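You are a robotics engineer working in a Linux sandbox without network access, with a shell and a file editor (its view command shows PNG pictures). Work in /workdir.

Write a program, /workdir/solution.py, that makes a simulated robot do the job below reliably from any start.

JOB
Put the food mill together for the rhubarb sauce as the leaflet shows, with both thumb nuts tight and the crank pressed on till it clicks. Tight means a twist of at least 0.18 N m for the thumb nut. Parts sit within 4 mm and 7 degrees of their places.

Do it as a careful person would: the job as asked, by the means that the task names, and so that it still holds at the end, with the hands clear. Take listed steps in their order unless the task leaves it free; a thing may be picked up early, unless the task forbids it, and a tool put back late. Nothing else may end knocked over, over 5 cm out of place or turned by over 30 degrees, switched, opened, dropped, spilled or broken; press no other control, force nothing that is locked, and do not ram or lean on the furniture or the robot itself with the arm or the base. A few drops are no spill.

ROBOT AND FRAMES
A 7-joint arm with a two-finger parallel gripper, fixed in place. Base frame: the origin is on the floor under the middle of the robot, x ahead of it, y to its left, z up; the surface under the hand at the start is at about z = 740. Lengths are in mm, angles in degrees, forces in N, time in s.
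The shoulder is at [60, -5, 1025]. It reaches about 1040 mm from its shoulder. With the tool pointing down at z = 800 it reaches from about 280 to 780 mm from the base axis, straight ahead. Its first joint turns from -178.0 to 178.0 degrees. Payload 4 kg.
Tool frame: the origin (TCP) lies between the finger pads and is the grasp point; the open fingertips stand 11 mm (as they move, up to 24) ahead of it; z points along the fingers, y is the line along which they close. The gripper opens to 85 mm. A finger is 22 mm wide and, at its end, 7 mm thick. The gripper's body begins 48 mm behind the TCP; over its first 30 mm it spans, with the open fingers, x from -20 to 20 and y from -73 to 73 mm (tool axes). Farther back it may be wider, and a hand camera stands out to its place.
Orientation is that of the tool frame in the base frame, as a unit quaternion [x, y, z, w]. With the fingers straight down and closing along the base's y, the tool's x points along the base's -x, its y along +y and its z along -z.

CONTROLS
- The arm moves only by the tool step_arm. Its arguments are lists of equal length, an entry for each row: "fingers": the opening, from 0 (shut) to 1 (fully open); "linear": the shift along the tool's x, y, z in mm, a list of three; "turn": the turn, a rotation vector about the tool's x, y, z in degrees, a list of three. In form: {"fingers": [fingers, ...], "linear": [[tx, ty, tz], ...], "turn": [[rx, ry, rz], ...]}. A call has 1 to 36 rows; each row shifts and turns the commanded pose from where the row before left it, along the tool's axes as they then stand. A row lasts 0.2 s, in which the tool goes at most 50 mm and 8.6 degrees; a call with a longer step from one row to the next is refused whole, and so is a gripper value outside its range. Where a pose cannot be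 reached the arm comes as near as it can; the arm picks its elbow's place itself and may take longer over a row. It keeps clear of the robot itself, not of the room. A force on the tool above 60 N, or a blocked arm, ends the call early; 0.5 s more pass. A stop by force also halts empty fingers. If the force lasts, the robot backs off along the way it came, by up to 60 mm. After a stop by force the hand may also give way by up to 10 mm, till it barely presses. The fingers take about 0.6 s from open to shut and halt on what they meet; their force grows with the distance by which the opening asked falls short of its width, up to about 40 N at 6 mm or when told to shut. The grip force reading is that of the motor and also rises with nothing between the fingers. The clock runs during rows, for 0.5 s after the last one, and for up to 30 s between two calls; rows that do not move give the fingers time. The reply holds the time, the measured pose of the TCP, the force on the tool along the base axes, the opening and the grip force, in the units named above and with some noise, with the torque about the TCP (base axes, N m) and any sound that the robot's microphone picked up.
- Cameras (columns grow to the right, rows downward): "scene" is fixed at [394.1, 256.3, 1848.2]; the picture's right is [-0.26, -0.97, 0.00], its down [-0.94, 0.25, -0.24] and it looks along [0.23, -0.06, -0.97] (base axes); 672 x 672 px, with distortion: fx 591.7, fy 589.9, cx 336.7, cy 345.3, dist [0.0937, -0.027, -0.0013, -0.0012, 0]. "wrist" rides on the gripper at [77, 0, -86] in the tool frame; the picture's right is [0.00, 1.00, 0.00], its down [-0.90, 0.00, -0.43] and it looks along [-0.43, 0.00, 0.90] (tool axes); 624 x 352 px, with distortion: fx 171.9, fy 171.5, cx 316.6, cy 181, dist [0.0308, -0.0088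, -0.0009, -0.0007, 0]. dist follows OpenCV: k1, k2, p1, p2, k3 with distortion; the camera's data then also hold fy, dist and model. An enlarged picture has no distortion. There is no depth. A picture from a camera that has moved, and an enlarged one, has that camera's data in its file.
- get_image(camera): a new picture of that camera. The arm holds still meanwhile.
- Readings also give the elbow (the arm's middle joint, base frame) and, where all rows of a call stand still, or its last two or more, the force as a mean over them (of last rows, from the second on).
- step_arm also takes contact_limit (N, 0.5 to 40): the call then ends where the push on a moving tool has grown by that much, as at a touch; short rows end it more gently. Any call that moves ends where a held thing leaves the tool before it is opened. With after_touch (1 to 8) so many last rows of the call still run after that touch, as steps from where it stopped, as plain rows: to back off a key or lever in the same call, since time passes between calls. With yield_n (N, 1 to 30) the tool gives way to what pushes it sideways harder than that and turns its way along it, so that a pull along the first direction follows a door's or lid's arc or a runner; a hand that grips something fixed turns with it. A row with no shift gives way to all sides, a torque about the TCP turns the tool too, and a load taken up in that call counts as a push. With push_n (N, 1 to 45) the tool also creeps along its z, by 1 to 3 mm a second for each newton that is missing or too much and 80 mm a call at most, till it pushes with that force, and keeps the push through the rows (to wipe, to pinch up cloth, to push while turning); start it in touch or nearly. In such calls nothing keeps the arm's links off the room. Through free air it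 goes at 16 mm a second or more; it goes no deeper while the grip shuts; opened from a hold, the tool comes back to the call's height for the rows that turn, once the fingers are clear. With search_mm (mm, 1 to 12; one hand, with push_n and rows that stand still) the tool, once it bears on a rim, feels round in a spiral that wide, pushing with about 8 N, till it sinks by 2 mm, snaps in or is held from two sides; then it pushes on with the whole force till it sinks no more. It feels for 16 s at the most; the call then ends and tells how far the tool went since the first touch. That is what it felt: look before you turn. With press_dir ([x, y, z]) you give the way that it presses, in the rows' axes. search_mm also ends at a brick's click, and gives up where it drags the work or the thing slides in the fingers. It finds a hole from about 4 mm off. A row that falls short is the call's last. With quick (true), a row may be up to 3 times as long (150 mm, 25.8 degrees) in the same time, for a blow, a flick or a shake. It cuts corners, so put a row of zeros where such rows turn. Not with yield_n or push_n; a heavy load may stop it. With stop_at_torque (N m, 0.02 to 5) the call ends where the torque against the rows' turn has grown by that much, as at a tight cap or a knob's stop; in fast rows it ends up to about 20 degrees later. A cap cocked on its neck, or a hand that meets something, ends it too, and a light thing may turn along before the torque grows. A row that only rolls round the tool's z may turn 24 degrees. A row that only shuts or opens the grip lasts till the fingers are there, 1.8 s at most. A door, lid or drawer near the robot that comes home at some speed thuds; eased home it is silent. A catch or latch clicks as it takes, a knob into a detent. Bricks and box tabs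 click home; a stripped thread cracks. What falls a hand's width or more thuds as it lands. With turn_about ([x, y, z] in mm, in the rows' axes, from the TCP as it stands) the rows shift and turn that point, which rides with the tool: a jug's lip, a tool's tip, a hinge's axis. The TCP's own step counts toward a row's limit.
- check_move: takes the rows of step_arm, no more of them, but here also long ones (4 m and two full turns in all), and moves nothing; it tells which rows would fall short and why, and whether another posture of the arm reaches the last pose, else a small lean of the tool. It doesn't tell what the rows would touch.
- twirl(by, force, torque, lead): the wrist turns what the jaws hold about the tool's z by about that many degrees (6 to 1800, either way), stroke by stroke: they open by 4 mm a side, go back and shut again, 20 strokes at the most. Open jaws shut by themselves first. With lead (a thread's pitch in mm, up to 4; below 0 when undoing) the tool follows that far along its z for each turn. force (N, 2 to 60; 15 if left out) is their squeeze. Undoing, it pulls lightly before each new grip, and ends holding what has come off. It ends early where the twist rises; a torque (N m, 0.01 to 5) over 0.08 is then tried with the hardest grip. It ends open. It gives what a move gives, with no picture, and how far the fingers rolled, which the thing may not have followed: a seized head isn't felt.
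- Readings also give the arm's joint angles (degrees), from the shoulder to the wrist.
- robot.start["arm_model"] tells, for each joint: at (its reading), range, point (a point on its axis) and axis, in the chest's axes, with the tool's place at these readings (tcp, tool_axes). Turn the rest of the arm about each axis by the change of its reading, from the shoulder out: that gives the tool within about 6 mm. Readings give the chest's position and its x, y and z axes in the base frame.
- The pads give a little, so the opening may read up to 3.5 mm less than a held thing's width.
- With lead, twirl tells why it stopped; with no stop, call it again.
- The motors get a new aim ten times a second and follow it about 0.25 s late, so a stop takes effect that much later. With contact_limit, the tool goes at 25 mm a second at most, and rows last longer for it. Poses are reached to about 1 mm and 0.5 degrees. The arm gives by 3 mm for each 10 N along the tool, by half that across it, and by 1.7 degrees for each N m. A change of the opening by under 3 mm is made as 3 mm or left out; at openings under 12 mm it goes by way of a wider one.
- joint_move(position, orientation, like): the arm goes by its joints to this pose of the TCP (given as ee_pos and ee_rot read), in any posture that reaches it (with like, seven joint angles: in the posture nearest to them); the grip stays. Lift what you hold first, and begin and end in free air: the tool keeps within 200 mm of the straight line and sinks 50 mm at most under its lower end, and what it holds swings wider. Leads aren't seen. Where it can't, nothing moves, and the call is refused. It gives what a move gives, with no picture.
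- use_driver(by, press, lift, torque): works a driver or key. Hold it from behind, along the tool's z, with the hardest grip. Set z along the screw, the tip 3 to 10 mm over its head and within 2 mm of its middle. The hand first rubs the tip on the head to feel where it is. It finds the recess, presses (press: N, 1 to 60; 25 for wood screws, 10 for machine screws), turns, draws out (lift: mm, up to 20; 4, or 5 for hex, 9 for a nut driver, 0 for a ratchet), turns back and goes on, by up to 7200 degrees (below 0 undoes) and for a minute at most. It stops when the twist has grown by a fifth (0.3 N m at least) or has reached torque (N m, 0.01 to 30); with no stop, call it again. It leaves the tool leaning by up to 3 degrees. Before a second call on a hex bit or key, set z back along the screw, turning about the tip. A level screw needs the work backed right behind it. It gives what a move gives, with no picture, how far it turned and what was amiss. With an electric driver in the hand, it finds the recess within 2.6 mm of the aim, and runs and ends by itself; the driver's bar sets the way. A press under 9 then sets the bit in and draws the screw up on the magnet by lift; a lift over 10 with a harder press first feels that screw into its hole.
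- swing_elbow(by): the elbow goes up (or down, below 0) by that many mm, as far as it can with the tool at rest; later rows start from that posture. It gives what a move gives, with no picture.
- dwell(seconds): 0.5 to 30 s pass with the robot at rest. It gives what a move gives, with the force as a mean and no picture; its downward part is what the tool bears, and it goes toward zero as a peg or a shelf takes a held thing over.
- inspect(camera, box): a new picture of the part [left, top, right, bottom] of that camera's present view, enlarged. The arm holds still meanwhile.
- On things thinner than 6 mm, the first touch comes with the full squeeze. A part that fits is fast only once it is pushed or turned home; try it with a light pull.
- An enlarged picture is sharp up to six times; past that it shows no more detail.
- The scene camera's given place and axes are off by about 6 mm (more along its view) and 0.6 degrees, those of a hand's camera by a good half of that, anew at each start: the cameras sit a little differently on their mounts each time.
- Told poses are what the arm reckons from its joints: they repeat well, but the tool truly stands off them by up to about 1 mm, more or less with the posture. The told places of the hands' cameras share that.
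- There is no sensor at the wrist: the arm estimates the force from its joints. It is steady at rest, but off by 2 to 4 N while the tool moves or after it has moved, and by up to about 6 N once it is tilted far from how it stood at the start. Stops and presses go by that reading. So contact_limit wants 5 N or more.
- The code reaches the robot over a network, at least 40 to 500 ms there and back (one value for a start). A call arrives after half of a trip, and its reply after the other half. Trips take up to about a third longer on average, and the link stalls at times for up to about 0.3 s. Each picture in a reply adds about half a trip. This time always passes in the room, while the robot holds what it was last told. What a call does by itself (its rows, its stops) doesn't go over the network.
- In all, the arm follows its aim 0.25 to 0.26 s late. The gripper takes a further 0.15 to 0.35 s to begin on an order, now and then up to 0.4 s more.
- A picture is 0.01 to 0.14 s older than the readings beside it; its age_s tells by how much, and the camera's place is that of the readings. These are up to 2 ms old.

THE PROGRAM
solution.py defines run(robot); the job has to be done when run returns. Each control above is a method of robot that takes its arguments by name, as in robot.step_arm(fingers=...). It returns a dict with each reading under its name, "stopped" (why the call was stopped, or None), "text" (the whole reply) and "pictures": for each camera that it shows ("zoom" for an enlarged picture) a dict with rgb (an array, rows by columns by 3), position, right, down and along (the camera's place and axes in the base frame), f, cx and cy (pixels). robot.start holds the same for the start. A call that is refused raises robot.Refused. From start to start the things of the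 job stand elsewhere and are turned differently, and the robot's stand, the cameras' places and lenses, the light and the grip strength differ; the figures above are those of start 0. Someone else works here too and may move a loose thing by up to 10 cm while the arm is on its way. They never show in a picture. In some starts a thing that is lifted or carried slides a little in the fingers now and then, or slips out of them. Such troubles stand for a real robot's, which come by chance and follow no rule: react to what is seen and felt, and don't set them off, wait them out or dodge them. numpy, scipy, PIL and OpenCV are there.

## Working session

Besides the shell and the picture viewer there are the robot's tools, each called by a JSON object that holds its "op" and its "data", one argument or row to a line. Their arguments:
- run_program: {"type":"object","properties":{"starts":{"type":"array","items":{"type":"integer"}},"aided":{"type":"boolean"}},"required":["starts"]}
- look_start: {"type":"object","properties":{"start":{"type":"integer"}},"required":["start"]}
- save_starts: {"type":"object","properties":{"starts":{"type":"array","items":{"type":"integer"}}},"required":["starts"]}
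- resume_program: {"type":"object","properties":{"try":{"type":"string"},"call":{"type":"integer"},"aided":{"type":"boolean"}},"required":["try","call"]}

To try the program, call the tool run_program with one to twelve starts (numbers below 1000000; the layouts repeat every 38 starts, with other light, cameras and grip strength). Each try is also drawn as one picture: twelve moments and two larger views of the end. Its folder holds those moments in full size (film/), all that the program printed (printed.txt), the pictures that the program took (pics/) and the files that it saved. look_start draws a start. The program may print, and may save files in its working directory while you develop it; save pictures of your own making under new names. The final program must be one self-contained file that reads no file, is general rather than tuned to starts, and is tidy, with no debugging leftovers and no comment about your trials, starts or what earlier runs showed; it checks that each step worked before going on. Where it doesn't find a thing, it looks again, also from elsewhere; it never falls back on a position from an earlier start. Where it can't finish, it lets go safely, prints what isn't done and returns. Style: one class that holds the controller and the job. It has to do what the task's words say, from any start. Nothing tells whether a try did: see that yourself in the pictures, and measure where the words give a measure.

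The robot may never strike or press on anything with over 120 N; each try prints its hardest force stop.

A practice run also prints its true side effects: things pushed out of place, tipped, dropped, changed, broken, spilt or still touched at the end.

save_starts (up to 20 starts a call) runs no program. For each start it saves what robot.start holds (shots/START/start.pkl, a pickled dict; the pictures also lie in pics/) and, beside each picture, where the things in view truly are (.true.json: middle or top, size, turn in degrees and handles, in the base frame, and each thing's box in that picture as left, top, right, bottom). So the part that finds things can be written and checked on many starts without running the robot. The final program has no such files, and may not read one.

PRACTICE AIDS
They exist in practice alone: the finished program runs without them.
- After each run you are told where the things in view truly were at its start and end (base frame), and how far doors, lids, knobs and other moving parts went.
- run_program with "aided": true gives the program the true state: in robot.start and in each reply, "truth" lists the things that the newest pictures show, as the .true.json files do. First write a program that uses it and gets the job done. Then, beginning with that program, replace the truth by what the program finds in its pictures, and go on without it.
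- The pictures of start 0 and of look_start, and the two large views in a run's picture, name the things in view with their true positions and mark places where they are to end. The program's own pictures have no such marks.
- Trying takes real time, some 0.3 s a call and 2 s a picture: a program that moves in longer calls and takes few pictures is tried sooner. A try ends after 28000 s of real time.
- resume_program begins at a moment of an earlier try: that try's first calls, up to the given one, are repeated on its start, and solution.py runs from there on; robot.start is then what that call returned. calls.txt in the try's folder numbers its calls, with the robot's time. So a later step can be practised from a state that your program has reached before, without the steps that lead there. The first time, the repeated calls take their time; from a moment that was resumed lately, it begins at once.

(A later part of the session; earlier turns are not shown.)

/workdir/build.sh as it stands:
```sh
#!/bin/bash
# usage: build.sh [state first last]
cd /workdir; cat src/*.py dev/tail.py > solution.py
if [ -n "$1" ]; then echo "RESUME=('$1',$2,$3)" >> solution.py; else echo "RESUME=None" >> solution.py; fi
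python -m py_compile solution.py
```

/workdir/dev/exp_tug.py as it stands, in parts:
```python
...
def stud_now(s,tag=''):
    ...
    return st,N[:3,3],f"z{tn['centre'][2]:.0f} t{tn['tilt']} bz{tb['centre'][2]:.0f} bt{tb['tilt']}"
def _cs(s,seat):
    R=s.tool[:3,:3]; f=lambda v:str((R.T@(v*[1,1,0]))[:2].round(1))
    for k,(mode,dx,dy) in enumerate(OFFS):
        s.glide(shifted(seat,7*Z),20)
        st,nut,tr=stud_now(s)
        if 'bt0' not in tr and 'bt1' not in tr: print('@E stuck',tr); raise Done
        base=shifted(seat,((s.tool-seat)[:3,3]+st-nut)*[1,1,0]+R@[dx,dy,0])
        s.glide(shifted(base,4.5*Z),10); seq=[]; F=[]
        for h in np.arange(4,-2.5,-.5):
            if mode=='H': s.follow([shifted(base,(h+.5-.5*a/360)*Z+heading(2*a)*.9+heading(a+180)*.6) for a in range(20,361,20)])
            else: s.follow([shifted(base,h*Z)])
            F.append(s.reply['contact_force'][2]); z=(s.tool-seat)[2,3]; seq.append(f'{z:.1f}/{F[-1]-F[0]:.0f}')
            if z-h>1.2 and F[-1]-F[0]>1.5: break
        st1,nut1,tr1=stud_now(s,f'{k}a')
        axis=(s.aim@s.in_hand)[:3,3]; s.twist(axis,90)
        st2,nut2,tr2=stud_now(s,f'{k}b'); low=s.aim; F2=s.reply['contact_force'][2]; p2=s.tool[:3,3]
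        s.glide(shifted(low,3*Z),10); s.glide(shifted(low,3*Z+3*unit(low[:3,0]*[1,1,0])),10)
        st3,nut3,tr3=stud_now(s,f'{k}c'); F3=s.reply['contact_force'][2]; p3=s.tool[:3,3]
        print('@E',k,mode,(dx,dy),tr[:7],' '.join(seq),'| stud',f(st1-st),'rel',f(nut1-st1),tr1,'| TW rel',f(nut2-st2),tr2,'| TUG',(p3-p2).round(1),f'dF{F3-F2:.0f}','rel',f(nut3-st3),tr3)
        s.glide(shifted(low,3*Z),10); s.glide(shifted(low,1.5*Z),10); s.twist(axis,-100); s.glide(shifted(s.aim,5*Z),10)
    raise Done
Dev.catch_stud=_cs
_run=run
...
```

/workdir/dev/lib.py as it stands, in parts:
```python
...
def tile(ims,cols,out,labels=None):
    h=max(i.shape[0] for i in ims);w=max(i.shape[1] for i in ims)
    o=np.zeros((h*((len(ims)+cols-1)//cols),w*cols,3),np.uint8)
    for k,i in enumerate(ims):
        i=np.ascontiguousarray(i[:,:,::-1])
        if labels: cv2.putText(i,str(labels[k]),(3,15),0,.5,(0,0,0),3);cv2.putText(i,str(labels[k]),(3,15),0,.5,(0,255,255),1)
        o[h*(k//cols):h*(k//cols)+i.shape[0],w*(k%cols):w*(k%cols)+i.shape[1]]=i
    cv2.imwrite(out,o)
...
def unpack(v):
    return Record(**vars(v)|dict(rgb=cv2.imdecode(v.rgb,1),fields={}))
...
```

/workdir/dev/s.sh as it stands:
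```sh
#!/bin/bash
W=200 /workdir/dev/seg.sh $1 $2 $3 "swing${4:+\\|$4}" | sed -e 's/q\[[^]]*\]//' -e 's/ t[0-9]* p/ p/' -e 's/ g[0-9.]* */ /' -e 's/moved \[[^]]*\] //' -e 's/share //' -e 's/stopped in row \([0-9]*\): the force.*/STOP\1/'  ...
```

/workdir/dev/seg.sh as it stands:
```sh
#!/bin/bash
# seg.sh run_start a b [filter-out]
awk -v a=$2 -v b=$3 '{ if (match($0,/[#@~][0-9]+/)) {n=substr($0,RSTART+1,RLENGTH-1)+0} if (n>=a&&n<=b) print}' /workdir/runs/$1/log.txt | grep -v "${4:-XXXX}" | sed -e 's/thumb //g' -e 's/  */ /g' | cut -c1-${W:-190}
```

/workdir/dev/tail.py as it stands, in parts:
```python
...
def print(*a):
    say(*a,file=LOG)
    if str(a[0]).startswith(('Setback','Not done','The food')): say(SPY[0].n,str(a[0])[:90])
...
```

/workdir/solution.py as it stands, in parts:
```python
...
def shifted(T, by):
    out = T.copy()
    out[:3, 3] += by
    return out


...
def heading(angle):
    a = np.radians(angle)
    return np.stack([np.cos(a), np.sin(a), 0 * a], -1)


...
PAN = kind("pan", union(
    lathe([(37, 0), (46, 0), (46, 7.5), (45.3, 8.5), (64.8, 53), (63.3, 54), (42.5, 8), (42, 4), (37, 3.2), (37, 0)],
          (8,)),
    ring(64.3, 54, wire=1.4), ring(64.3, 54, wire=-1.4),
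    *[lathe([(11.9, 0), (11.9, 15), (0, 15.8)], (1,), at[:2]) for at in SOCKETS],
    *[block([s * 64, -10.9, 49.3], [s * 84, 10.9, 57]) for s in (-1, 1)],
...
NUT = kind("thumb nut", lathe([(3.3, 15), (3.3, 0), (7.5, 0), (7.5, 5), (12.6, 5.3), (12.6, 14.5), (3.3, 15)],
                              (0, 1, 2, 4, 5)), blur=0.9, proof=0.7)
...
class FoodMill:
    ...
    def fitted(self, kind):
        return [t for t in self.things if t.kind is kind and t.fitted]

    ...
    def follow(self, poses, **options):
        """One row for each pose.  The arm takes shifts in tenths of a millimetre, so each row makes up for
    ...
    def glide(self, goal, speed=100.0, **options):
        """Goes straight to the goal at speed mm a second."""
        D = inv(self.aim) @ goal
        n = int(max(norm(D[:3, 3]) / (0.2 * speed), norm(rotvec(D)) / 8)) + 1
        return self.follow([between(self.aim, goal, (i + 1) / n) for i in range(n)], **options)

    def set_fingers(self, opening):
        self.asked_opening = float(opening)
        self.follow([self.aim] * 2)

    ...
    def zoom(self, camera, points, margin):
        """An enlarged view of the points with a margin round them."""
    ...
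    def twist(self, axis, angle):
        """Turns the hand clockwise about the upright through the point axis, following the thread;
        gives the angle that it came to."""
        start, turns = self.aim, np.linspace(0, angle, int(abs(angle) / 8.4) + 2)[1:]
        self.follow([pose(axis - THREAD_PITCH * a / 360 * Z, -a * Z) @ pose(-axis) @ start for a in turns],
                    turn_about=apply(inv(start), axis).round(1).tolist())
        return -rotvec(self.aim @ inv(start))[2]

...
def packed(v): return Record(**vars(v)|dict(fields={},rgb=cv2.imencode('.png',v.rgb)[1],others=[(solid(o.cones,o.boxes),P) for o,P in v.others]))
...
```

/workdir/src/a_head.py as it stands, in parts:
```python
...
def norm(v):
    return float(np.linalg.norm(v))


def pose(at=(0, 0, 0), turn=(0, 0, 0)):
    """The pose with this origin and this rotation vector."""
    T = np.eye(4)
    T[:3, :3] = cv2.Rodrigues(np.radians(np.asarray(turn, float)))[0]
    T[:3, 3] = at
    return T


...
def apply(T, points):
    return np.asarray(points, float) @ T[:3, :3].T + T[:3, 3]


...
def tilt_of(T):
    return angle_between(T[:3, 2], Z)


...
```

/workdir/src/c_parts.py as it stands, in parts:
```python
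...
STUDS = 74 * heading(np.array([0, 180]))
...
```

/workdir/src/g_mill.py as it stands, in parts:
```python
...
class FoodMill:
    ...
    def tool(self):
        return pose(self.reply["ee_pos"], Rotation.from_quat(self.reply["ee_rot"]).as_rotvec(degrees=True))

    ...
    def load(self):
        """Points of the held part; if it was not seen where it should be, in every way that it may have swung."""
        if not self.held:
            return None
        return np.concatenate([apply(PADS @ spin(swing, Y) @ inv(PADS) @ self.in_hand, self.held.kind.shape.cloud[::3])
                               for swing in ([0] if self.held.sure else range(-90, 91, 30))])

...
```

```bash
cd /workdir && dev/s.sh 039_start135 435 470 'set_f\|reach_f' | cut -c1-230; echo; dev/s.sh 039_start135 635 656 'set_f\|reach_f\|catch'; dev/s.sh 039_start133 525 546 'set_f\|reach_f\|catch'; cat > dev/align.py <<'EOF'
exec(open('/workdir/dev/lib.py').read())
for f in sorted(glob.glob(f'runs/{sys.argv[1]}_start*/log.txt')):
    L=open(f).read().split('\n')
    import re
    for i,l in enumerate(L):
        if 'hold thumb nut' in l and ' insert ' in L[i+2] and 'catch_stud' in L[i+4]:
            n=int(l.split()[0][1:]); _,_,T,tool,_,truth=pickle.load(open(f[:-7]+f'v/{n:04d}_hold.pkl','rb'))
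            def stud(truth):
                tb=[t for t in truth if 'bridge' in t['name']][0]
                return min(apply(pose(tb['centre'],tb['yaw']*Z),STUDS),key=lambda p:norm(p-T[:3,3]))
            j=i+3; P=[]; A=[]
            while 'catch_stud' in L[j] or ' insert ' in L[j] or L[j].startswith(('@','  ~','   in')):
                m=re.search(r'catch_stud.* p\[(.*?)\]',L[j])
                if m: P.append(eval(m[1]))
                if 'astray' in L[j]:
                    k=int(L[j].split()[0][1:]); A.append((stud(pickle.load(open(f[:-7]+f'v/{k:04d}_astray.pkl','rb'))[-1])-stud(truth))[:2].round(0))
                j+=1
            nut=np.mean(P,0)+T[:3,3]-tool[:3,3]
            ok='twist' in L[j] and not any('Setback' in x for x in L[j:j+25])
            print(f[14:-8],n,'nut-stud',(nut-stud(truth))[:2].round(1),'tilt',round(tilt_of(T),1),'stud moved',*A,'' if ok else 'FAIL')
EOF
python dev/align.py 039
```

```text
@437 measure bridge 0.80 at [624.1 287.7 885.4] tilt 0.9 yaw -4.6 err [ 0.1 0.7 -0.6] ttilt 0 tyaw 175
== begin 9 nut call 437 rt 1068 cpu 55
@445 measure bridge 0.80 at [624.2 287.6 885.2] tilt 0.0 yaw -4.5 err [ 0.2 0.6 -0.8] ttilt 0 tyaw 175
@445 measure paddle 0.92 at [624.4 287.2 877.9] tilt 0.0 yaw -4.3 err [0.4 0.2 0.9] ttilt 0 tyaw 176
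@451 measure nut 0.87 at [494.3 -27. 755.6] tilt 1.0 yaw 2.6 err [ 0.3 1. -0.4] ttilt 0 tyaw -89
@460 pre nut 0.88 at [494.4 -27.1 755.6] tilt 0.0 yaw -87.4 err [ 0.4 0.9 -0.4] ttilt 0 tyaw -89
 #461 rise p[494.9,-27.3,807.9] F[0.9,0.5,-0.2] w23.6 
@462 hold nut 0.91 at [494.9 -27.3 786.9] tilt 0.0 yaw -106.5 err [-0.1 -0.3 -0.1] ttilt 0 tyaw -83
 ih [-0.06 -0.03 0.67 0.11 0. 0.15] pitch 0 bite 6 lean 0
@468 mill bridge 0.92 at [624.5 287.2 885.6] tilt 0.0 yaw -4.5 err [ 0.5 0.2 -0.4] ttilt 0 tyaw 175
@469 hold nut 0.87 at [550.2 293.4 925.2] tilt 0.0 yaw -79.7 err [ 0.2 -0.6 -0.8] ttilt 0 tyaw -57
 ih [-0.06 -0.03 0.69 0.12 0.01 0.15] pitch 0 bite 6 lean 0
 #470 insert p[551.0,292.8,940.2] F[0.1,1.2,-0.4] w23.6 

@642 mill bridge 0.86 at [625.2 286.1 885.7] tilt 0.0 yaw -6.1 err [ 0.2 0.1 -1.3] ttilt 0 tyaw 174
@643 hold nut 0.83 at [551.1 294.6 925. ] tilt 0.2 yaw 39.1 err [ 0.1 0.6 -0. ] ttilt 1 tyaw -29
 ih [ 0.41 -0.01 0.84 0. 0.05 -0.2 ] pitch 0 bite 6 lean 0
 #644 insert p[552.3,293.4,939.9] F[-0.1,1.9,-1.7] w23.6 
 #645 insert p[551.7,293.8,929.0] F[0.9,1.3,0.2] w23.6 cont=8
@654 astray pan 0.81 at [622.5 286.5 859.9] tilt 0.0 yaw 176.2 err [ 0.9 -0.5 -1.1] ttilt 0 tyaw 176
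Setback: the nut did not o in
 #655 rise p[551.9,293.9,957.2] F[0.9,0.1,-0.6] w23.6 
== begin 9 nut call 655 rt 1735 cpu 76
@532 mill bridge 0.93 at [576.6 190.1 886.1] tilt 0.0 yaw 11.3 err [0.6 0.1 0.1] ttilt 0 tyaw -169
@533 hold nut 0.85 at [503.8 175.1 924.7] tilt 0.1 yaw -78.8 err [ 0.8 0.1 -0.3] ttilt 0 tyaw -56
 ih [ 0.17 -0.03 0.16 0.14 0.26 0.05] pitch 0 bite 6 lean 0
 #534 insert p[504.1,175.1,939.5] F[-0.2,0.1,0.8] w23.7 
 #535 insert p[504.0,175.1,928.5] F[0.4,-0.9,0.1] w23.7 cont=8
@544 astray pan 0.74 at [577. 189.5 859.5] tilt 0.0 yaw -175.2 err [ 0.8 -0.5 -2.5] ttilt 0 tyaw -169
Setback: the nut did not o in
 #545 rise p[504.4,175.9,957.1] F[0.3,-0.4,-1.3] w23.7 
== begin 9 nut call 545 rt 1271 cpu 70
121 665 nut-stud [-0.1 -0.7] tilt 0.3 stud moved [0. 0.] [0. 0.] [0. 0.] 
121 1059 nut-stud [ 0.2 -0.1] tilt 0.2 stud moved [1. 1.] [1. 1.] [1. 1.] 
129 576 nut-stud [ 0.2 -0.8] tilt 0.1 stud moved [ 1. -1.] [ 1. -1.] [ 1. -1.] 
129 739 nut-stud [ 0.3 -0.1] tilt 0.2 stud moved [-12.   6.] FAIL
130 531 nut-stud [0.  0.1] tilt 0.1 stud moved [0. 1.] [0. 1.] [0. 1.] 
130 696 nut-stud [-1.5  0.6] tilt 0.2 stud moved [0. 1.] [0. 1.] [-1.  1.] 
131 551 nut-stud [-0.5  0.8] tilt 0.1 stud moved [0. 2.] [-3.  2.] [-3.  2.] 
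131 979 nut-stud [ 1.3 -0.4] tilt 0.2 stud moved [ 3. -2.] [ 2. -2.] [ 2. -2.] 
132 473 nut-stud [ 0.3 -0.7] tilt 0.3 stud moved [0. 0.] [0. 0.] [0. 0.] 
132 643 nut-stud [0.7 0.9] tilt 0.2 stud moved [0. 0.] [0. 0.] [0. 0.] 
133 533 nut-stud [ 1.  -0.7] tilt 0.1 stud moved [ 0. -2.] FAIL
133 591 nut-stud [0.8 0.6] tilt 0.1 stud moved [ 2. -0.] [ 2. -0.] [ 2. -0.] 
133 745 nut-stud [-0.6  0.6] tilt 0.1 stud moved [-0.  2.] [-0.  1.] [-1.  2.] 
134 485 nut-stud [0.  0.5] tilt 0.1 stud moved [1. 0.] [ 0. -1.] [1. 0.] 
134 664 nut-stud [-0.  -0.3] tilt 0.3 stud moved [0. 0.] [0. 0.] [0. 0.] 
135 469 nut-stud [ 0.7 -0.2] tilt 0.0 stud moved [-2. -2.] [-2.  0.] [-2. -1.] FAIL
135 545 nut-stud [1.4 0.5] tilt 0.2 stud moved [3. 1.] FAIL
135 643 nut-stud [0.5 0.3] tilt 0.2 stud moved [-2. -1.] FAIL
135 736 nut-stud [ 0.7 -0.6] tilt 0.1 stud moved [ 0. -1.] [0. 0.] [ 1. -1.] 
136 463 nut-stud [-1.4  0.3] tilt 0.3 stud moved [0. 1.] [0. 1.] [0. 1.] 
136 638 nut-stud [-0.1 -0.3] tilt 0.3 stud moved [-1.  0.] [-1. -1.] [-1.  0.] 
137 494 nut-stud [ 0.3 -1.2] tilt 0.3 stud moved [ 0. -1.] [ 0. -1.] [ 1. -2.] 
137 664 nut-stud [-0.5 -1.1] tilt 0.2 stud moved [-2. -1.] [-2. -1.] [-2. -1.] 
138 581 nut-stud [-0.1 -0.5] tilt 0.2 stud moved [1. 0.] [1. 1.] [1. 1.] 
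138 739 nut-stud [ 0.5 -0.8] tilt 0.3 stud moved [0. 0.] [0. 0.] [0. 0.] 
139 518 nut-stud [-0.  -0.3] tilt 0.2 stud moved [0. 0.] [0. 0.] [0. 0.] 
139 695 nut-stud [-1.3 -0.3] tilt 0.3 stud moved [0. 0.] [0. 0.] [0. 0.] 
```

```bash
cd /workdir && grep "^==" runs/039_start129/log.txt | sed -n '10,14p'; grep "^==" runs/039_start135/log.txt | sed -n '9,11p'; python - <<'EOF'
s=open('dev/exp_tug.py').read()
a=s.index('def _cs'); b=s.index('Dev.catch_stud')
s=s[:a]+'''def _cs(s,seat):
    R=s.tool[:3,:3]; f=lambda v:str(v[:2].round(1)); rng=np.random.default_rng(SEED); last=None
    for k in range(N):
        mode=MODES[k%len(MODES)]; off=np.r_[rng.normal(0,SIG,2),0]
        st,nut,tr=stud_now(s)
        if 'bt0' not in tr and 'bt1' not in tr: print('@E stuck',tr); raise Done
        base=shifted(seat,((s.tool-seat)[:3,3]+st-nut)*[1,1,0]+off); ih=nut-s.tool[:3,3]
        s.glide(shifted(base,5*Z),20); off=s.tool[:3,3]+ih-st; F0=s.reply['contact_force'][2]
        axis=(base@s.in_hand)[:3,3]; H=lambda a,h:pose(axis+h*Z,-a*Z)@pose(-axis)@base
        if mode=='F': s.follow([shifted(base,-.5*Z)])
        if mode=='M': s.glide(shifted(base,-.5*Z),4)
        if mode=='T': s.follow([H(a,max(5-5.5*a/60,-.5)) for a in range(15,91,15)])
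        z=(s.tool-seat)[2,3]; F=s.reply['contact_force'][2]-F0
        st1,nut1,tr1=stud_now(s,f'{k}a')
        print('@E',k,mode,'rest',f(st-st0) if k else '','off',f(off),f'{norm(off[:2]):.1f} z{z:.1f}/{F:.0f} w{s.opening}','stud',f(st1-st),'rel',f(nut1-st1),tr1)
        if not k: st0=st
        if mode=='T': s.follow([H(a,.5) for a in range(75,-16,-15)]); s.follow([H(-15,9),H(0,9)])
        else: s.follow([shifted(base,9*Z)])
    raise Done
'''+s[b:]
open('dev/exp_drop.py','w').write(s)
EOF
./build.sh 039_start135/state_437.pkl 9 10; cat dev/exp_drop.py >> solution.py; echo "SEED=1;N=60;SIG=.8;MODES='FTM'" >> solution.py
```

```text
== begin 8 bridge call 450 rt 1032 cpu 81
== begin 9 thumb nut call 492 rt 1122 cpu 83
== begin 10 thumb nut call 704 rt 1933 cpu 96
== begin 10 thumb nut call 751 rt 2074 cpu 98
== begin 10 thumb nut call 843 rt 2226 cpu 124
== begin 8 bridge call 393 rt 944 cpu 53
== begin 9 thumb nut call 437 rt 1068 cpu 55
== begin 9 thumb nut call 509 rt 1321 cpu 62
```

{"op": "resume_program", "data": {
  "try": "039_start135",
  "call": 437,
  "aided": true
}}

```text
start 135: the program ran to its end; ended at 1025 s after 160 calls; force stops 0; side effects: mill nut1 is still touched; picture: runs/040_start135/film.png
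truly, at the start (base frame, mm): mill stand middle [622.0, 286.0, 755.0], turned 175.0 degrees; mill leg middle [447.0, 476.0, 790.0], turned 94.0 degrees; mill leg middle [497.0, 479.0, 790.0], turned 94.0 degrees; mill leg middle [547.0, 483.0, 790.0], turned 94.0 degrees; sauce bowl middle [442.0, 627.0, 771.0], turned -164.0 degrees; mill pan middle [604.0, 670.0, 784.0], turned -180.0 degrees; sieve disc middle [604.0, 109.0, 759.0], turned 153.0 degrees; mill paddle middle [478.0, 89.0, 793.0], turned -91.0 degrees; mill spring middle [596.0, -106.0, 759.0], turned -70.0 degrees; mill bridge middle [681.0, 14.0, 759.0], turned -91.0 degrees; thumb nut middle [494.0, -28.0, 756.0], turned -89.0 degrees; thumb nut middle [445.0, 20.0, 756.0], turned 34.0 degrees; mill crank middle [612.0, -37.0, 760.0], turned 119.0 degrees; mill parts board middle [561.0, 17.0, 750.0], turned -91.0 degrees
truly, at the end (base frame, mm): mill stand middle [622.0, 286.0, 755.0], turned 175.0 degrees; mill leg middle [567.0, 327.0, 795.0], turned -121.0 degrees; sauce bowl middle [622.0, 287.0, 775.0], turned 100.0 degrees; mill pan middle [632.0, 281.0, 867.0], turned 175.0 degrees; sieve disc middle [630.0, 290.0, 846.0], turned 69.0 degrees; mill paddle middle [633.0, 290.0, 883.0], turned 177.0 degrees; mill spring middle [631.0, 290.0, 877.0], turned -137.0 degrees; mill bridge middle [634.0, 290.0, 892.0], turned 175.0 degrees; thumb nut middle [589.0, 96.0, 756.0], turned -23.0 degrees; thumb nut middle [563.0, 297.0, 915.0], turned 38.0 degrees; mill crank middle [612.0, -37.0, 760.0], turned 119.0 degrees; food mill leaflet middle [843.0, 241.0, 873.0], turned -91.0 degrees; mill parts board middle [561.0, 17.0, 750.0], turned -91.0 degrees; mill pan board middle [550.0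, 583.0, 751.0], turned -86.0 degrees
483 Setback: the thumb nut slid in the fingers on its way
```

```bash
cd /workdir; grep "^@E\|REFUS" runs/040*/log.txt | sed 's/\/-0/\/0/g; s/  */ /g' | cut -c1-200
```

```text
@E 0 F rest off [0.1 0.9] 0.9 z-0.8/0 w23.6 stud [-0.8 0.1] rel [0.8 0. ] z904 t0 bz887 bt0
@E 1 T rest [-1.2 0.4] off [ 0.1 -0.8] 0.8 z-1.0/0 w23.6 stud [ 1.9 -1.2] rel [-0.8 -0. ] z903 t0 bz887 bt0
@E 2 M rest [-1.3 -1.3] off [0.3 0.2] 0.3 z-1.0/1 w23.6 stud [-1.7 -0.3] rel [1.9 0.2] z904 t0 bz887 bt0
@E 3 F rest [-2.7 -0.9] off [-0.9 0.5] 1.0 z-0.7/-2 w23.6 stud [-1.3 0.8] rel [ 1.7 -0.3] z904 t0 bz887 bt0
@E 4 T rest [-3.1 -0.9] off [ 0.3 -0. ] 0.3 z-1.4/-2 w23.6 stud [1.5 4. ] rel [ 0.6 -2.4] z905 t1 bz887 bt1
@E 5 M rest [-3.3 0.5] off [0.5 0.3] 0.6 z-0.3/-2 w23.6 stud [0. 0.2] rel [0.9 0. ] z906 t1 bz886 bt0
@E 6 F rest [-3.3 0.5] off [-0.3 0.1] 0.4 z-0.5/0 w23.6 stud [0. 0.2] rel [-1. -1.] z906 t1 bz886 bt0
@E 7 T rest [-2.8 0.5] off [0.2 0.3] 0.4 z0.1/2 w23.6 stud [0.2 0.2] rel [0.9 2.2] z906 t1 bz886 bt0
@E 8 M rest [-2.7 0.5] off [ 0.1 -0.2] 0.3 z-0.6/1 w23.6 stud [-0.7 0. ] rel [ 0. -0.] z906 t1 bz886 bt0
@E 9 F rest [-3.2 0.4] off [-0.3 -0.6] 0.7 z-0.4/2 w23.6 stud [-0.1 0.1] rel [-1. -0.8] z906 t1 bz886 bt0
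@E 10 T rest [-3.1 0.4] off [-0.3 0.2] 0.4 z-0.4/0 w23.6 stud [0.6 0.2] rel [0.9 1.1] z906 t1 bz886 bt0
@E 11 M rest [-2.6 0.7] off [0.4 1. ] 1.0 z-1.2/0 w23.6 stud [-0. -0.4] rel [0.2 1.2] z906 t1 bz886 bt0
@E 12 F rest [-2.9 0.6] off [-2. -1.] 2.3 z-1.2/0 w23.6 stud [ 0.4 -0.2] rel [-2.8 -0.8] z905 t1 bz886 bt0
@E 13 T rest [-2.7 0.4] off [-0.2 -0.4] 0.4 z-0.9/1 w23.6 stud [0.4 0.1] rel [0.4 1.1] z906 t1 bz886 bt0
@E stuck z916 t5 bz892 bt5
```

```bash
cd /workdir && cat src/e_grips.py; dev/s.sh 040_start135 476 560 'set_f\|reach_f\|measure' | cut -c1-120 | sed -n '1,8p;22,60p'
```

```text
# ---------------------------------------------------------------- how parts rest and how they are held

def leanings(most, step):
    """Turns that spread the z axis evenly up to most from the upright."""
    return [spin(tilt, heading(a)) for tilt in np.arange(0, most + 1, step)
            for a in 360 * spread(360 * np.sin(np.radians(tilt)), step)]


def rest_turns(kind):
    """The ways in which a part may lie on the table, on a board or across a board's edge."""
    if kind is CRANK:
        return [spin(yaw) @ spin(pitch - 17 * (roll == 180), Y) @ spin(roll, X) for yaw in range(0, 360, 8)
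                for pitch in (-10, 0, 10) for roll in (0, -20, 20, -60, 60, -80, 80, -100, 100, 180)]
    if kind is PADDLE:
        return [lean @ spin(yaw) for lean in leanings(36, 6) for yaw in range(0, 180, 12)]
    if kind is NUT:
        return leanings(180, 12)
    if kind is SPRING:
        return leanings(90, 10)
    if kind is LEG:
        return [pose()] + [spin(90, heading(a)) for a in range(0, 180, 4)]
    if kind is DISC or kind is BOWL:
        return leanings(16, 4)
    if kind is PAN:
        return [lean @ spin(yaw) for lean in leanings(10, 5) for yaw in range(0, 360, 3)]
    if kind is BRIDGE:
        return [spin(yaw) @ spin(pitch, Y) @ spin(roll, X) for yaw in range(0, 180, 2)
                for pitch in (-6, -3, 0, 3, 6) for roll in (-15, 0, 15)]
    return [spin(yaw) for yaw in range(0, kind.period, 2)]


def all_turns(kind):
    """Every way in which a part may have come to lie after a fall."""
    return [lean @ spin(yaw) for lean in leanings(180, 14 if kind.period else 7)
            for yaw in range(0, kind.period or 1, 18)]


def side_turns(kind):
    """Pairs of turns that lay a part on either side with its top toward -x, the best pair first.  An upside-down
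    crank can only be tipped that way, with room for a finger under it, and rolls the rest."""
    if kind is CRANK:
        return [[pose(room * Z, -90 * s * Z) @ spin(s * roll, X) for s in (1, -1)]
                for room, roll in ((0, 80), (13, 112), (13, 126))]
    return [[spin(-90, Y) @ spin(roll) for roll in (90, 270)]] if kind.radius < 45 else []


def like_poses(kind, T):
    """T and, for a part whose two ends are alike, T turned over."""
    over = T @ pose(kind.middle, 180 * X) @ pose(-kind.middle)
    return [T, over] if kind.name in ("leg", "spring", "bridge") else [T]


def on_table(thing):
    return apply(thing.T, thing.kind.middle)[2] < TABLE + 80


def resting(kind, spot, turn):
    """The pose in which the part, so turned, has its middle over the spot and its foot at the turn's height."""
    T = turn @ pose(-kind.middle)
    return shifted(T, spot + (turn[2, 3] - apply(T, kind.shape.cloud)[:, 2].min()) * Z)


def grip(at, width, azimuth, pitch, bite, cost=0.0, wall=0.0, aside=0.0):
    """A hold on the point at of a part, the fingertips going bite beyond it.  The fingers close across
    azimuth; the tool is pitched about that line and, on a sloping wall, laid along it.  Moving the pads
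    aside lets a leaning hand bite deeper."""
    G = spin(azimuth) @ spin(180 + wall, X) @ spin(pitch, Y) @ pose([aside, 0, bite - fingertip(width)])
    return Record(G=shifted(G, at), width=width, pitch=pitch, bite=bite, cost=cost + 0.5 * abs(pitch))


def rim_grips(kind, most_pitch):
    radius, z, wall, width, bite = (48.1, 36, 12.2, 4, 11) if kind is BOWL else (59.3, 43.5, 24, 3, 14)
    return [grip(radius * heading(a) + z * Z, width + abs(pitch) // 30 * 3, a - side * 90, pitch, bite, abs(pitch),
                 -side * wall) for a in range(0, 360, 5) if kind is BOWL or 30 <= a % 180 <= 150
            for side in (1, -1) for pitch in range(-most_pitch, most_pitch + 1, 10)]


def stem_grips(at, width, bites, most_pitch, azimuths=range(0, 360, 10)):
    return [grip(at, width, a, pitch, bite, 6 * rank) for a in azimuths
            for pitch in range(-most_pitch, most_pitch + 1, 5) for rank, bite in enumerate(bites)]


def bridge_grips(most_pitch, bites, walls):
    return [grip(3.4 * Z, 22, a, pitch, bite, 2.5 * (7 - bite) + 6 * abs(wall), wall) for a in (0, 180)
            for pitch in range(-most_pitch, most_pitch + 1, 5) for bite in bites for wall in walls]


def fitting_grips(kind):
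    """The holds with which a part can go into the mill."""
    if kind is BOWL or kind is PAN:
        return rim_grips(kind, 20)
    if kind is BRIDGE:
        return bridge_grips(25, (7, 5, 1.8), (0, -3, 3, -7, 7))
    if kind is CRANK:
        return stem_grips(10 * Z, 22, (7, 4), 25, [a + b for a in (0, 180) for b in (0, -20, 20, -40, 40)])
    height, width, bites, pitch = {"leg": (72, 14, (12, 6), 50), "sieve disc": (14, 12, (9, 7, 5), 25),
                                   "paddle": (78, 12, (12,), 30), "spring": (13, 18, (8, 5), 25),
                                   "thumb nut": (10, 25, (6, 4, 2), 40)}[kind.name]
    return stem_grips(height * Z, width, bites, pitch)


def righting_grips(kind):
    """The holds with which a part can be stood up, or laid where it is easier to take."""
    if kind is CRANK:
        return [grip([44, 0, 24], 21.5, a, pitch, bite, (9 - bite) ** 2 + abs(aside), aside=aside)
                for a in range(0, 360, 10) for pitch in range(-180, 180, 5)
                for bite in (9, 7, 5, 3) for aside in (0, -4, 4)]
    if kind is NUT:
        by_corner = [grip(10 * Z, 25, a, side * pitch, 0, 20, aside=-side * aside) for a in range(0, 360, 10)
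                     for side in (1, -1) for pitch, aside in ((125, 7), (130, 6.4), (135, 5.8), (140, 5.2))]
        return stem_grips(10 * Z, 25, (5, 3, 1), 150) + by_corner
    if kind is BOWL or kind is PAN:
        return rim_grips(kind, 60)
    if kind is BRIDGE:
        return bridge_grips(50, (7, 5, 1.8, -1), range(-24, 25, 6))
    height, width, bites, pitch = {"spring": (14, 18, (6, 3, 0), 90), "leg": (65, 14, (5, 2, -1), 90),
                                   "paddle": (60, 12, (8, 4), 130), "sieve disc": (16, 12, (7, 5, 3), 60)}[kind.name]
    return stem_grips(height * Z, width, bites, pitch)


def nut_width(yaw):
    """The opening at which the fingers meet a thumb nut that is turned so far from its flats."""
    return 25.55 * np.cos(np.radians(22.5 - abs(wrap(yaw, 45))))


def twists_of(kind):
    """The angles through which the hand must be able to turn a part once it is in place."""
    return (0, 30, 60, 90) if kind is NUT else (0,)


def lean_cost(T):
    return np.degrees(np.arccos(np.clip(-T[2, 2], -1, 1))) ** 2 / 60
@480 hold nut 0.84 at [588.6 95.9 791.7] tilt 0.3 yaw 0.2 err [-0.4 -0.1 -0.3] ttilt 2 tyaw -22
 ih [ 0.19 -0.05 0.61 0.21 0.17 0.1 ] pitch 0 bite 6 lean 1
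 #481 set_down p[589.2,95.6,779.5] F[-0.4,0.4,0.8] w23.6 cont=7 STOP20
 #483 rise p[588.4,95.7,811.5] F[1.2,0.4,-1.3] w36.9 
Setback: the nut slid in the fingers on its way
 #484 rise p[589.4,96.2,843.9] F[1.9,1.6,0.4] w36.9 
== begin 9 nut call 484 rt 1005 cpu 3
 ~487 truth new nut [589.0, 96.0, 756.0] -23.0 0
 #528 _cs p[550.5,292.6,928.8] F[1.1,-0.5,-0.4] w23.6 
 #529 _cs p[550.2,291.5,923.4] F[0.1,0.1,-0.2] w23.6 
@E 1 T rest [-1.2 0.4] off [ 0.1 -0.8] 0.8 z-1.0/0 w23.6 stud [ 1.9 -1.2] rel [-0.8 -0. ] z903 t0 bz887 bt0
 #531 _cs p[551.7,291.7,925.9] F[-1.1,1.5,-0.5] w23.6 
 #532 _cs p[550.9,292.2,934.1] F[0.8,1.3,0.2] w23.6 
 #534 _cs p[551.0,292.4,929.1] F[1.0,0.4,0.2] w23.6 
 #535 _cs p[551.2,292.6,923.4] F[0.2,0.3,1.6] w23.6 
@E 2 M rest [-1.3 -1.3] off [0.3 0.2] 0.3 z-1.0/1 w23.6 stud [-1.7 -0.3] rel [1.9 0.2] z904 t0 bz887 bt0
 #537 _cs p[551.8,292.6,932.3] F[-0.3,1.7,0.4] w23.6 
 ~538 truth new mill spring [619.0, 285.0, 871.0] -134.0 0
 #539 _cs p[549.4,293.4,929.2] F[1.4,0.8,0.9] w23.6 
 #540 _cs p[549.9,293.2,923.7] F[0.2,1.2,-1.0] w23.6 
@E 3 F rest [-2.7 -0.9] off [-0.9 0.5] 1.0 z-0.7/-2 w23.6 stud [-1.3 0.8] rel [ 1.7 -0.3] z904 t0 bz887 bt0
 #542 _cs p[550.2,293.0,932.7] F[0.6,0.1,0.3] w23.6 
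 #544 _cs p[549.8,292.4,928.7] F[1.1,-0.1,-0.3] w23.6 
 #545 _cs p[549.2,292.0,923.0] F[0.0,1.1,-2.2] w23.6 
@E 4 T rest [-3.1 -0.9] off [ 0.3 -0. ] 0.3 z-1.4/-2 w23.6 stud [1.5 4. ] rel [ 0.6 -2.4] z905 t1 bz887 bt1
 #547 _cs p[549.0,293.4,924.8] F[0.8,0.4,0.0] w23.6 
 #548 _cs p[549.4,293.7,933.1] F[1.6,2.0,-0.9] w23.6 
 #550 _cs p[550.0,294.9,930.2] F[1.1,-0.5,-0.3] w23.6 
 #551 _cs p[549.8,294.8,924.1] F[2.1,0.3,-2.4] w23.6 
@E 5 M rest [-3.3 0.5] off [0.5 0.3] 0.6 z-0.3/-2 w23.6 stud [0. 0.2] rel [0.9 0. ] z906 t1 bz886 bt0
 #553 _cs p[549.6,294.5,934.2] F[0.5,0.2,-1.9] w23.6 
 #555 _cs p[548.0,294.4,929.8] F[-0.9,2.1,0.2] w23.6 
 #556 _cs p[547.7,293.6,923.9] F[0.5,-0.4,-0.2] w23.6 
@E 6 F rest [-3.3 0.5] off [-0.3 0.1] 0.4 z-0.5/-0 w23.6 stud [0. 0.2] rel [-1. -1.] z906 t1 bz886 bt0
 #558 _cs p[548.3,294.4,934.4] F[1.8,1.2,-0.9] w23.6 
 #560 _cs p[549.9,294.4,929.2] F[0.5,-0.5,-1.4] w23.6 
```

```bash
cd /workdir && python - <<'EOF'
s=open('dev/exp_tug.py').read()
a=s.index('def _cs'); b=s.index('Dev.catch_stud')
s=s[:a]+'''_fg=fitting_grips
def fitting_grips(kind):
    g=_fg(kind)
    if kind is NUT: g=[x for x in g if abs(x.pitch)>=35 and apply(x.G,[77,0,-86])[2]<60]
    return g
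K=[0]
def snap(s,seat,tag):
    nut=s.tool@s.in_hand
    v=s.zoom('wrist',apply(seat@s.in_hand,[[0,0,-3]]),20)
    tn=min([t for t in s.robot.truth if 'nut' in t['name']],key=lambda t:norm(nut[:3,3]-t['centre'])); tb=[t for t in s.robot.truth if 'bridge' in t['name']]
    d=(s.tool-seat)[:3,3]; lab=f"{K[0]} {tag} z{d[2]:.1f} F{s.reply['contact_force'][2]:.0f}"
    pickle.dump((packed(v),s.tool,s.in_hand,lab,s.fitted(PAN)[0].T),open(f'v/side_{K[0]:03d}.pkl','wb')); K[0]+=1
    print('@E',lab,d[:2].round(1),s.opening,tn['centre'],tn['yaw'],tn['tilt'],[(t['centre'],t['yaw'],t['tilt']) for t in tb],s.reply.get('heard') or '')
def _cs(s,seat):
    for rep in range(2):
        for h in [5,3.9,2.8,1.7,.6,-.5,-1.6,-.5,.6,1.7,2.8,3.9,5,6.1,7.2]:
            s.glide(shifted(seat,(h+.55*rep)*Z),20); snap(s,seat,f'h{h+.55*rep:.1f}')
    raise Done
'''+s[b:]
open('dev/exp_side.py','w').write(s)
EOF
./build.sh 039_start129/state_704.pkl 10 11; cat dev/exp_side.py >> solution.py
```

```text
(no output)
```

{"op": "resume_program", "data": {
  "try": "039_start129",
  "call": 704,
  "aided": true
}}

```text
start 129: the program ran to its end; ended at 1406 s after 100 calls; force stops 0; side effects: mill nut1 is still touched; picture: runs/041_start129/film.png
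truly, at the start (base frame, mm): mill stand middle [572.0, 134.0, 755.0], turned 3.0 degrees; mill leg middle [452.0, 327.0, 790.0], turned 92.0 degrees; mill leg middle [502.0, 329.0, 790.0], turned 92.0 degrees; mill leg middle [552.0, 330.0, 790.0], turned 92.0 degrees; sauce bowl middle [428.0, 455.0, 771.0], turned 171.0 degrees; mill pan middle [639.0, 507.0, 784.0], turned -48.0 degrees; sieve disc middle [584.0, -139.0, 759.0], turned 93.0 degrees; mill paddle middle [403.0, 4.0, 793.0], turned 52.0 degrees; mill spring middle [384.0, -227.0, 751.0], turned -52.0 degrees; mill bridge middle [670.0, -120.0, 759.0], turned -90.0 degrees; thumb nut middle [581.0, -263.0, 751.0], turned -8.0 degrees; thumb nut middle [468.0, -262.0, 752.0], turned -70.0 degrees; mill crank middle [648.0, -247.0, 760.0], turned -164.0 degrees; mill pan board middle [559.0, 430.0, 751.0], turned -88.0 degrees
truly, at the end (base frame, mm): mill stand middle [572.0, 134.0, 755.0], turned 3.0 degrees; mill leg middle [569.0, 204.0, 794.0], turned -174.0 degrees; mill leg middle [514.0, 96.0, 794.0], turned -177.0 degrees; sauce bowl middle [573.0, 135.0, 775.0], turned 162.0 degrees; mill pan middle [571.0, 143.0, 861.0], turned 3.0 degrees; sieve disc middle [571.0, 134.0, 840.0], turned -175.0 degrees; mill paddle middle [571.0, 135.0, 877.0], turned 6.0 degrees; mill spring middle [571.0, 134.0, 871.0], turned -128.0 degrees; mill bridge middle [571.0, 136.0, 886.0], turned -177.0 degrees; thumb nut middle [645.0, 139.0, 897.0], turned 38.0 degrees; thumb nut middle [498.0, 131.0, 911.0], turned 115.0 degrees; mill crank middle [648.0, -247.0, 760.0], turned -164.0 degrees; mill parts board middle [550.0, -120.0, 750.0], turned -90.0 degrees; mill pan board middle [559.0, 431.0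, 751.0], turned -88.0 degrees; food mill leaflet middle [897.0, 211.0, 873.0], turned -84.0 degrees
```

```bash
cd /workdir; grep "^@E\|REFUS" runs/041*/log.txt | sed 's/\.0,/,/g; s/  */ /g' | cut -c1-200
```

```text
@E 0 h5.0 z5.1 F2 [0.5 0.1] 23.5 [498, 131, 908.0] 115.0 0 [([572, 135, 886.0], -177, 0)] 
@E 1 h3.9 z3.3 F2 [-0.3 -0.4] 23.5 [497, 131, 907.0] 115.0 0 [([572, 135, 886.0], -177, 0)] 
@E 2 h2.8 z2.8 F1 [-0.1 -0.2] 23.5 [497, 131, 906.0] 115.0 0 [([572, 135, 886.0], -177, 0)] 
@E 3 h1.7 z1.8 F2 [ 0.1 -0.9] 23.5 [498, 131, 905.0] 115.0 1 [([569, 140, 887.0], 179, 1)] 
@E 4 h0.6 z1.4 F4 [ 0.1 -0.8] 23.5 [498, 131, 905.0] 115.0 1 [([570, 140, 887.0], 179, 0)] 
@E 5 h-0.5 z-1.1 F2 [-0.3 -0.3] 23.5 [497, 131, 902.0] 115.0 1 [([570, 140, 887.0], 178, 0)] 
@E 6 h-1.6 z-1.5 F3 [-0.1 -0.4] 23.5 [498, 131, 902.0] 115.0 1 [([571, 140, 887.0], 178, 0)] 
@E 7 h-0.5 z-1.1 F1 [-0.2 -0.8] 23.5 [498, 131, 902.0] 115.0 0 [([571, 140, 887.0], 178, 0)] 
@E 8 h0.6 z0.1 F0 [ 0. -0.6] 23.5 [498, 131, 903.0] 115.0 1 [([571, 140, 887.0], 178, 0)] 
@E 9 h1.7 z0.8 F0 [ 0. -0.6] 23.5 [498, 131, 904.0] 115.0 0 [([571, 140, 887.0], 179, 0)] 
@E 10 h2.8 z2.8 F0 [-0.2 -0.2] 23.5 [498, 131, 906.0] 115.0 0 [([573, 137, 887.0], -179, 0)] 
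@E 11 h3.9 z3.5 F-0 [-0.1 -0.4] 23.5 [498, 131, 907.0] 115.0 0 [([572, 135, 886.0], -177, 0)] 
@E 12 h5.0 z4.9 F-0 [ 0. -0.4] 23.5 [498, 131, 908.0] 115.0 0 [([572, 135, 886.0], -177, 0)] 
@E 13 h6.1 z5.8 F-1 [ 0. -0.3] 23.5 [498, 131, 909.0] 115.0 0 [([572, 135, 886.0], -177, 0)] 
@E 14 h7.2 z6.9 F-1 [-0.1 -0.3] 23.5 [498, 131, 910.0] 115.0 0 [([572, 135, 886.0], -177, 0)] 
@E 15 h5.5 z5.3 F-0 [ 0.1 -0.1] 23.5 [498, 131, 908.0] 115.0 0 [([572, 135, 886.0], -177, 0)] 
@E 16 h4.5 z4.4 F1 [ 0.3 -0.4] 23.5 [498, 131, 907.0] 115.0 0 [([572, 135, 886.0], -177, 0)] 
@E 17 h3.3 z3.3 F1 [ 0.1 -0.2] 23.5 [498, 131, 906.0] 115.0 0 [([572, 135, 886.0], -177, 0)] 
@E 18 h2.2 z2.1 F1 [ 0.1 -0.3] 23.5 [498, 131, 905.0] 115.0 1 [([572, 135, 887.0], -177, 0)] 
@E 19 h1.1 z0.5 F-1 [ 0. -0.5] 23.5 [498, 131, 903.0] 115.0 0 [([571, 136, 886.0], -177, 0)] 
@E 20 h0.1 z0.2 F1 [-0.1 -0.5] 23.5 [498, 131, 903.0] 115.0 0 [([571, 136, 887.0], -177, 0)] 
@E 21 h-1.1 z0.1 F4 [-0.2 -0.3] 23.5 [497, 131, 903.0] 115.0 1 [([571, 136, 887.0], -177, 1)] 
@E 22 h0.1 z0.1 F2 [-0.5 -0.2] 23.5 [497, 131, 903.0] 115.0 1 [([571, 136, 887.0], -177, 0)] 
@E 23 h1.1 z0.3 F-1 [-0.5 -0.2] 23.5 [497, 131, 903.0] 115.0 0 [([571, 135, 887.0], -177, 0)] 
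@E 24 h2.2 z2.7 F1 [0.7 0.3] 23.5 [498, 131, 905.0] 115.0 1 [([571, 136, 886.0], -177, 0)] 
@E 25 h3.3 z2.8 F0 [-0.1 -0.2] 23.5 [498, 131, 906.0] 115.0 1 [([571, 136, 886.0], -177, 0)] 
@E 26 h4.5 z3.8 F1 [-0.1 -0.2] 23.5 [498, 131, 907.0] 115.0 1 [([571, 136, 886.0], -177, 0)] 
@E 27 h5.5 z5.0 F1 [-0.1 -0.1] 23.5 [498, 131, 908.0] 115.0 1 [([571, 136, 886.0], -177, 0)] 
@E 28 h6.6 z6.8 F1 [-0.1 -0.1] 23.5 [498, 131, 910.0] 115.0 1 [([571, 136, 886.0], -177, 0)] 
@E 29 h7.8 z7.8 F1 [-0.1 -0.3] 23.5 [498, 131, 911.0] 115.0 1 [([571, 136, 886.0], -177, 0)] 
```

```bash
cd /workdir && python - <<'EOF'
exec(open('/workdir/dev/lib.py').read())
ims=[];labs=[]
for k in (0,2,3,5,9,10,17,18,19,21,23,24):
    v,tool,ih,lab,P=pickle.load(open(f'runs/041_start129/v/side_{k:03d}.pkl','rb')); v=unpack(v)
    im=v.rgb; im=cv2.resize(im,(330,int(330*im.shape[0]/im.shape[1])),interpolation=cv2.INTER_AREA); ims.append(im); labs.append(lab)
print(v.rgb.shape)
tile(ims,4,'dev/o.png',labs)
EOF
```

```text
(350, 624, 3)
```

View /workdir/dev/o.png

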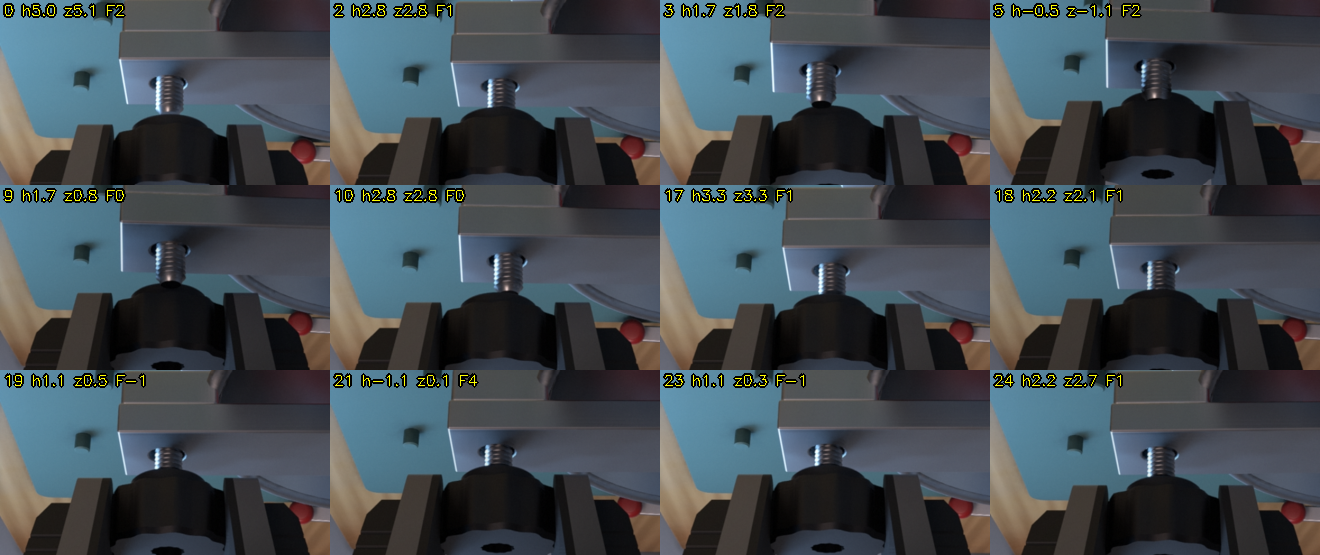

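```bash
cd /workdir && python - <<'EOF'
s=open('dev/exp_tug.py').read()
a=s.index('def _cs'); b=s.index('Dev.catch_stud')
s=s[:a]+'''def _cs(s,seat):
    R=s.tool[:3,:3]; f=lambda v:str(v[:2].round(1)); rng=np.random.default_rng(SEED)
    for k,r in enumerate(RADII):
        off=r*heading(137*k)
        st,nut,tr=stud_now(s)
        if 'bt0' not in tr and 'bt1' not in tr: print('@E stuck',tr); raise Done
        base=shifted(seat,((s.tool-seat)[:3,3]+st-nut)*[1,1,0]+off); ih=nut-s.tool[:3,3]; goal=base
        for n in range(4):
            s.glide(shifted(goal,6*Z),20); s.glide(shifted(goal,HEIGHT*Z),10); e=(s.tool-base)[:3,3]*[1,1,0]
            if norm(e)<.4: break
            goal=shifted(goal,-.7*e)
        off=s.tool[:3,3]+ih-st; w=s.opening
        st0,nut0,tr0=stud_now(s)
        s.set_fingers(37); heard=s.reply.get('heard') or ''
        st1,nut1,tr1=stud_now(s,f'{k}a')
        line=f'@E {k} n{n} w{w} off {f(off)} {norm(off[:2]):.1f} seen {f(nut0-st0)} {tr0[:7]} | stud {f(st1-st)} rel {f(nut1-st1)} {tr1} {heard}'
        if not tr1.startswith(('z903 t0','z904 t0','z903 t1')): print(line); raise Done
        s.glide(shifted(base,(st1-nut-(base-s.tool)[:3,3]*0)*0-r*heading(137*k)),10); s.set_fingers(0); w=s.opening
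        axis=st1; s.twist(axis,90); s.set_fingers(37)
        st2,nut2,tr2=stud_now(s)
        print(line,f'| w{w} TW stud',f(st2-st),'rel',f(nut2-st2),tr2)
        s.set_fingers(0); s.twist(axis,-110); s.follow([shifted(s.aim,9*Z)]); s.glide(shifted(seat,9*Z),20)
    raise Done
'''+s[b:]
open('dev/exp_drop.py','w').write(s)
EOF
./build.sh 039_start129/state_704.pkl 10 11; cat dev/exp_drop.py >> solution.py; echo "SEED=1;HEIGHT=3.5;RADII=[0,0,.5,.5,.5,1,1,1,1,1,1.4,1.4,1.4,1.4,1.4,1.8,1.8,1.8,1.8,2.2,2.2,2.2,2.6,2.6,2.6]" >> solution.py
```

```text
(no output)
```

{"op": "resume_program", "data": {
  "try": "039_start129",
  "call": 704,
  "aided": true
}}

```text
start 129: the program ran to its end; ended at 1442 s after 108 calls; force stops 0; side effects: none; picture: runs/042_start129/film.png
truly, at the start (base frame, mm): mill stand middle [572.0, 134.0, 755.0], turned 3.0 degrees; mill leg middle [452.0, 327.0, 790.0], turned 92.0 degrees; mill leg middle [502.0, 329.0, 790.0], turned 92.0 degrees; mill leg middle [552.0, 330.0, 790.0], turned 92.0 degrees; sauce bowl middle [428.0, 455.0, 771.0], turned 171.0 degrees; mill pan middle [639.0, 507.0, 784.0], turned -48.0 degrees; sieve disc middle [584.0, -139.0, 759.0], turned 93.0 degrees; mill paddle middle [403.0, 4.0, 793.0], turned 52.0 degrees; mill spring middle [384.0, -227.0, 751.0], turned -52.0 degrees; mill bridge middle [670.0, -120.0, 759.0], turned -90.0 degrees; thumb nut middle [581.0, -263.0, 751.0], turned -8.0 degrees; thumb nut middle [468.0, -262.0, 752.0], turned -70.0 degrees; mill crank middle [648.0, -247.0, 760.0], turned -164.0 degrees; mill pan board middle [559.0, 430.0, 751.0], turned -88.0 degrees
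truly, at the end (base frame, mm): mill stand middle [572.0, 134.0, 755.0], turned 3.0 degrees; mill leg middle [568.0, 204.0, 794.0], turned -174.0 degrees; mill leg middle [513.0, 96.0, 794.0], turned -177.0 degrees; sauce bowl middle [573.0, 135.0, 775.0], turned 162.0 degrees; mill pan middle [571.0, 143.0, 861.0], turned 3.0 degrees; sieve disc middle [571.0, 135.0, 840.0], turned -178.0 degrees; mill paddle middle [571.0, 136.0, 877.0], turned 1.0 degrees; mill spring middle [571.0, 136.0, 871.0], turned -133.0 degrees; mill bridge middle [571.0, 135.0, 886.0], turned -177.0 degrees; thumb nut middle [646.0, 137.0, 897.0], turned 38.0 degrees; thumb nut middle [741.0, 80.0, 748.0], turned 99.0 degrees; mill crank middle [648.0, -247.0, 760.0], turned -164.0 degrees; mill parts board middle [550.0, -120.0, 750.0], turned -90.0 degrees; mill pan board middle [559.0, 431.0, 751.0], turned -88.0 degrees; food mill leaflet middle [897.0, 211.0, 873.0], turned -84.0 degrees
```

```bash
cd /workdir; grep "^@E\|REFUS" runs/042*/log.txt | sed 's/\.0,/,/g; s/  */ /g' | cut -c1-220
```

```text
@E 0 n1 w23.5 off [-0.3 0.2] 0.4 seen [-0.5 0. ] z906 t0 | stud [ 0. -0.7] rel [ 0.2 -0. ] z903 t0 bz886 bt0 | w23.5 TW stud [0.3 0.5] rel [-0.2 -1.1] z903 t0 bz886 bt0
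@E 1 n1 w23.5 off [ 0.3 -0.2] 0.3 seen [ 0.1 -0.2] z907 t0 | stud [ 0.5 -0.5] rel [ 0. -0.2] z903 t0 bz886 bt0 | w23.5 TW stud [0.2 0.9] rel [ 0.4 -1.1] z903 t0 bz886 bt0
@E 2 n0 w23.5 off [ 0.3 -0.7] 0.7 seen [-0.3 -0.3] z907 t0 | stud [ 0.4 -0.1] rel [0. 0.1] z903 t0 bz886 bt0 | w23.5 TW stud [0.2 1.1] rel [ 0.2 -1. ] z903 t0 bz886 bt0
@E 3 n0 w23.5 off [0.3 0.2] 0.3 seen [-0.4 -0.1] z906 t0 | stud [0.1 0.5] rel [ 0. -0.5] z903 t0 bz886 bt0 | w23.5 TW stud [-1. 1.2] rel [ 1. -1.] z903 t0 bz886 bt0
@E 4 n0 w23.5 off [-0.7 0.1] 0.7 seen [-1. 0.4] z907 t0 | stud [ 0.3 -0.5] rel [148.4 6.4] z897 t0 bz886 bt0 thud
```

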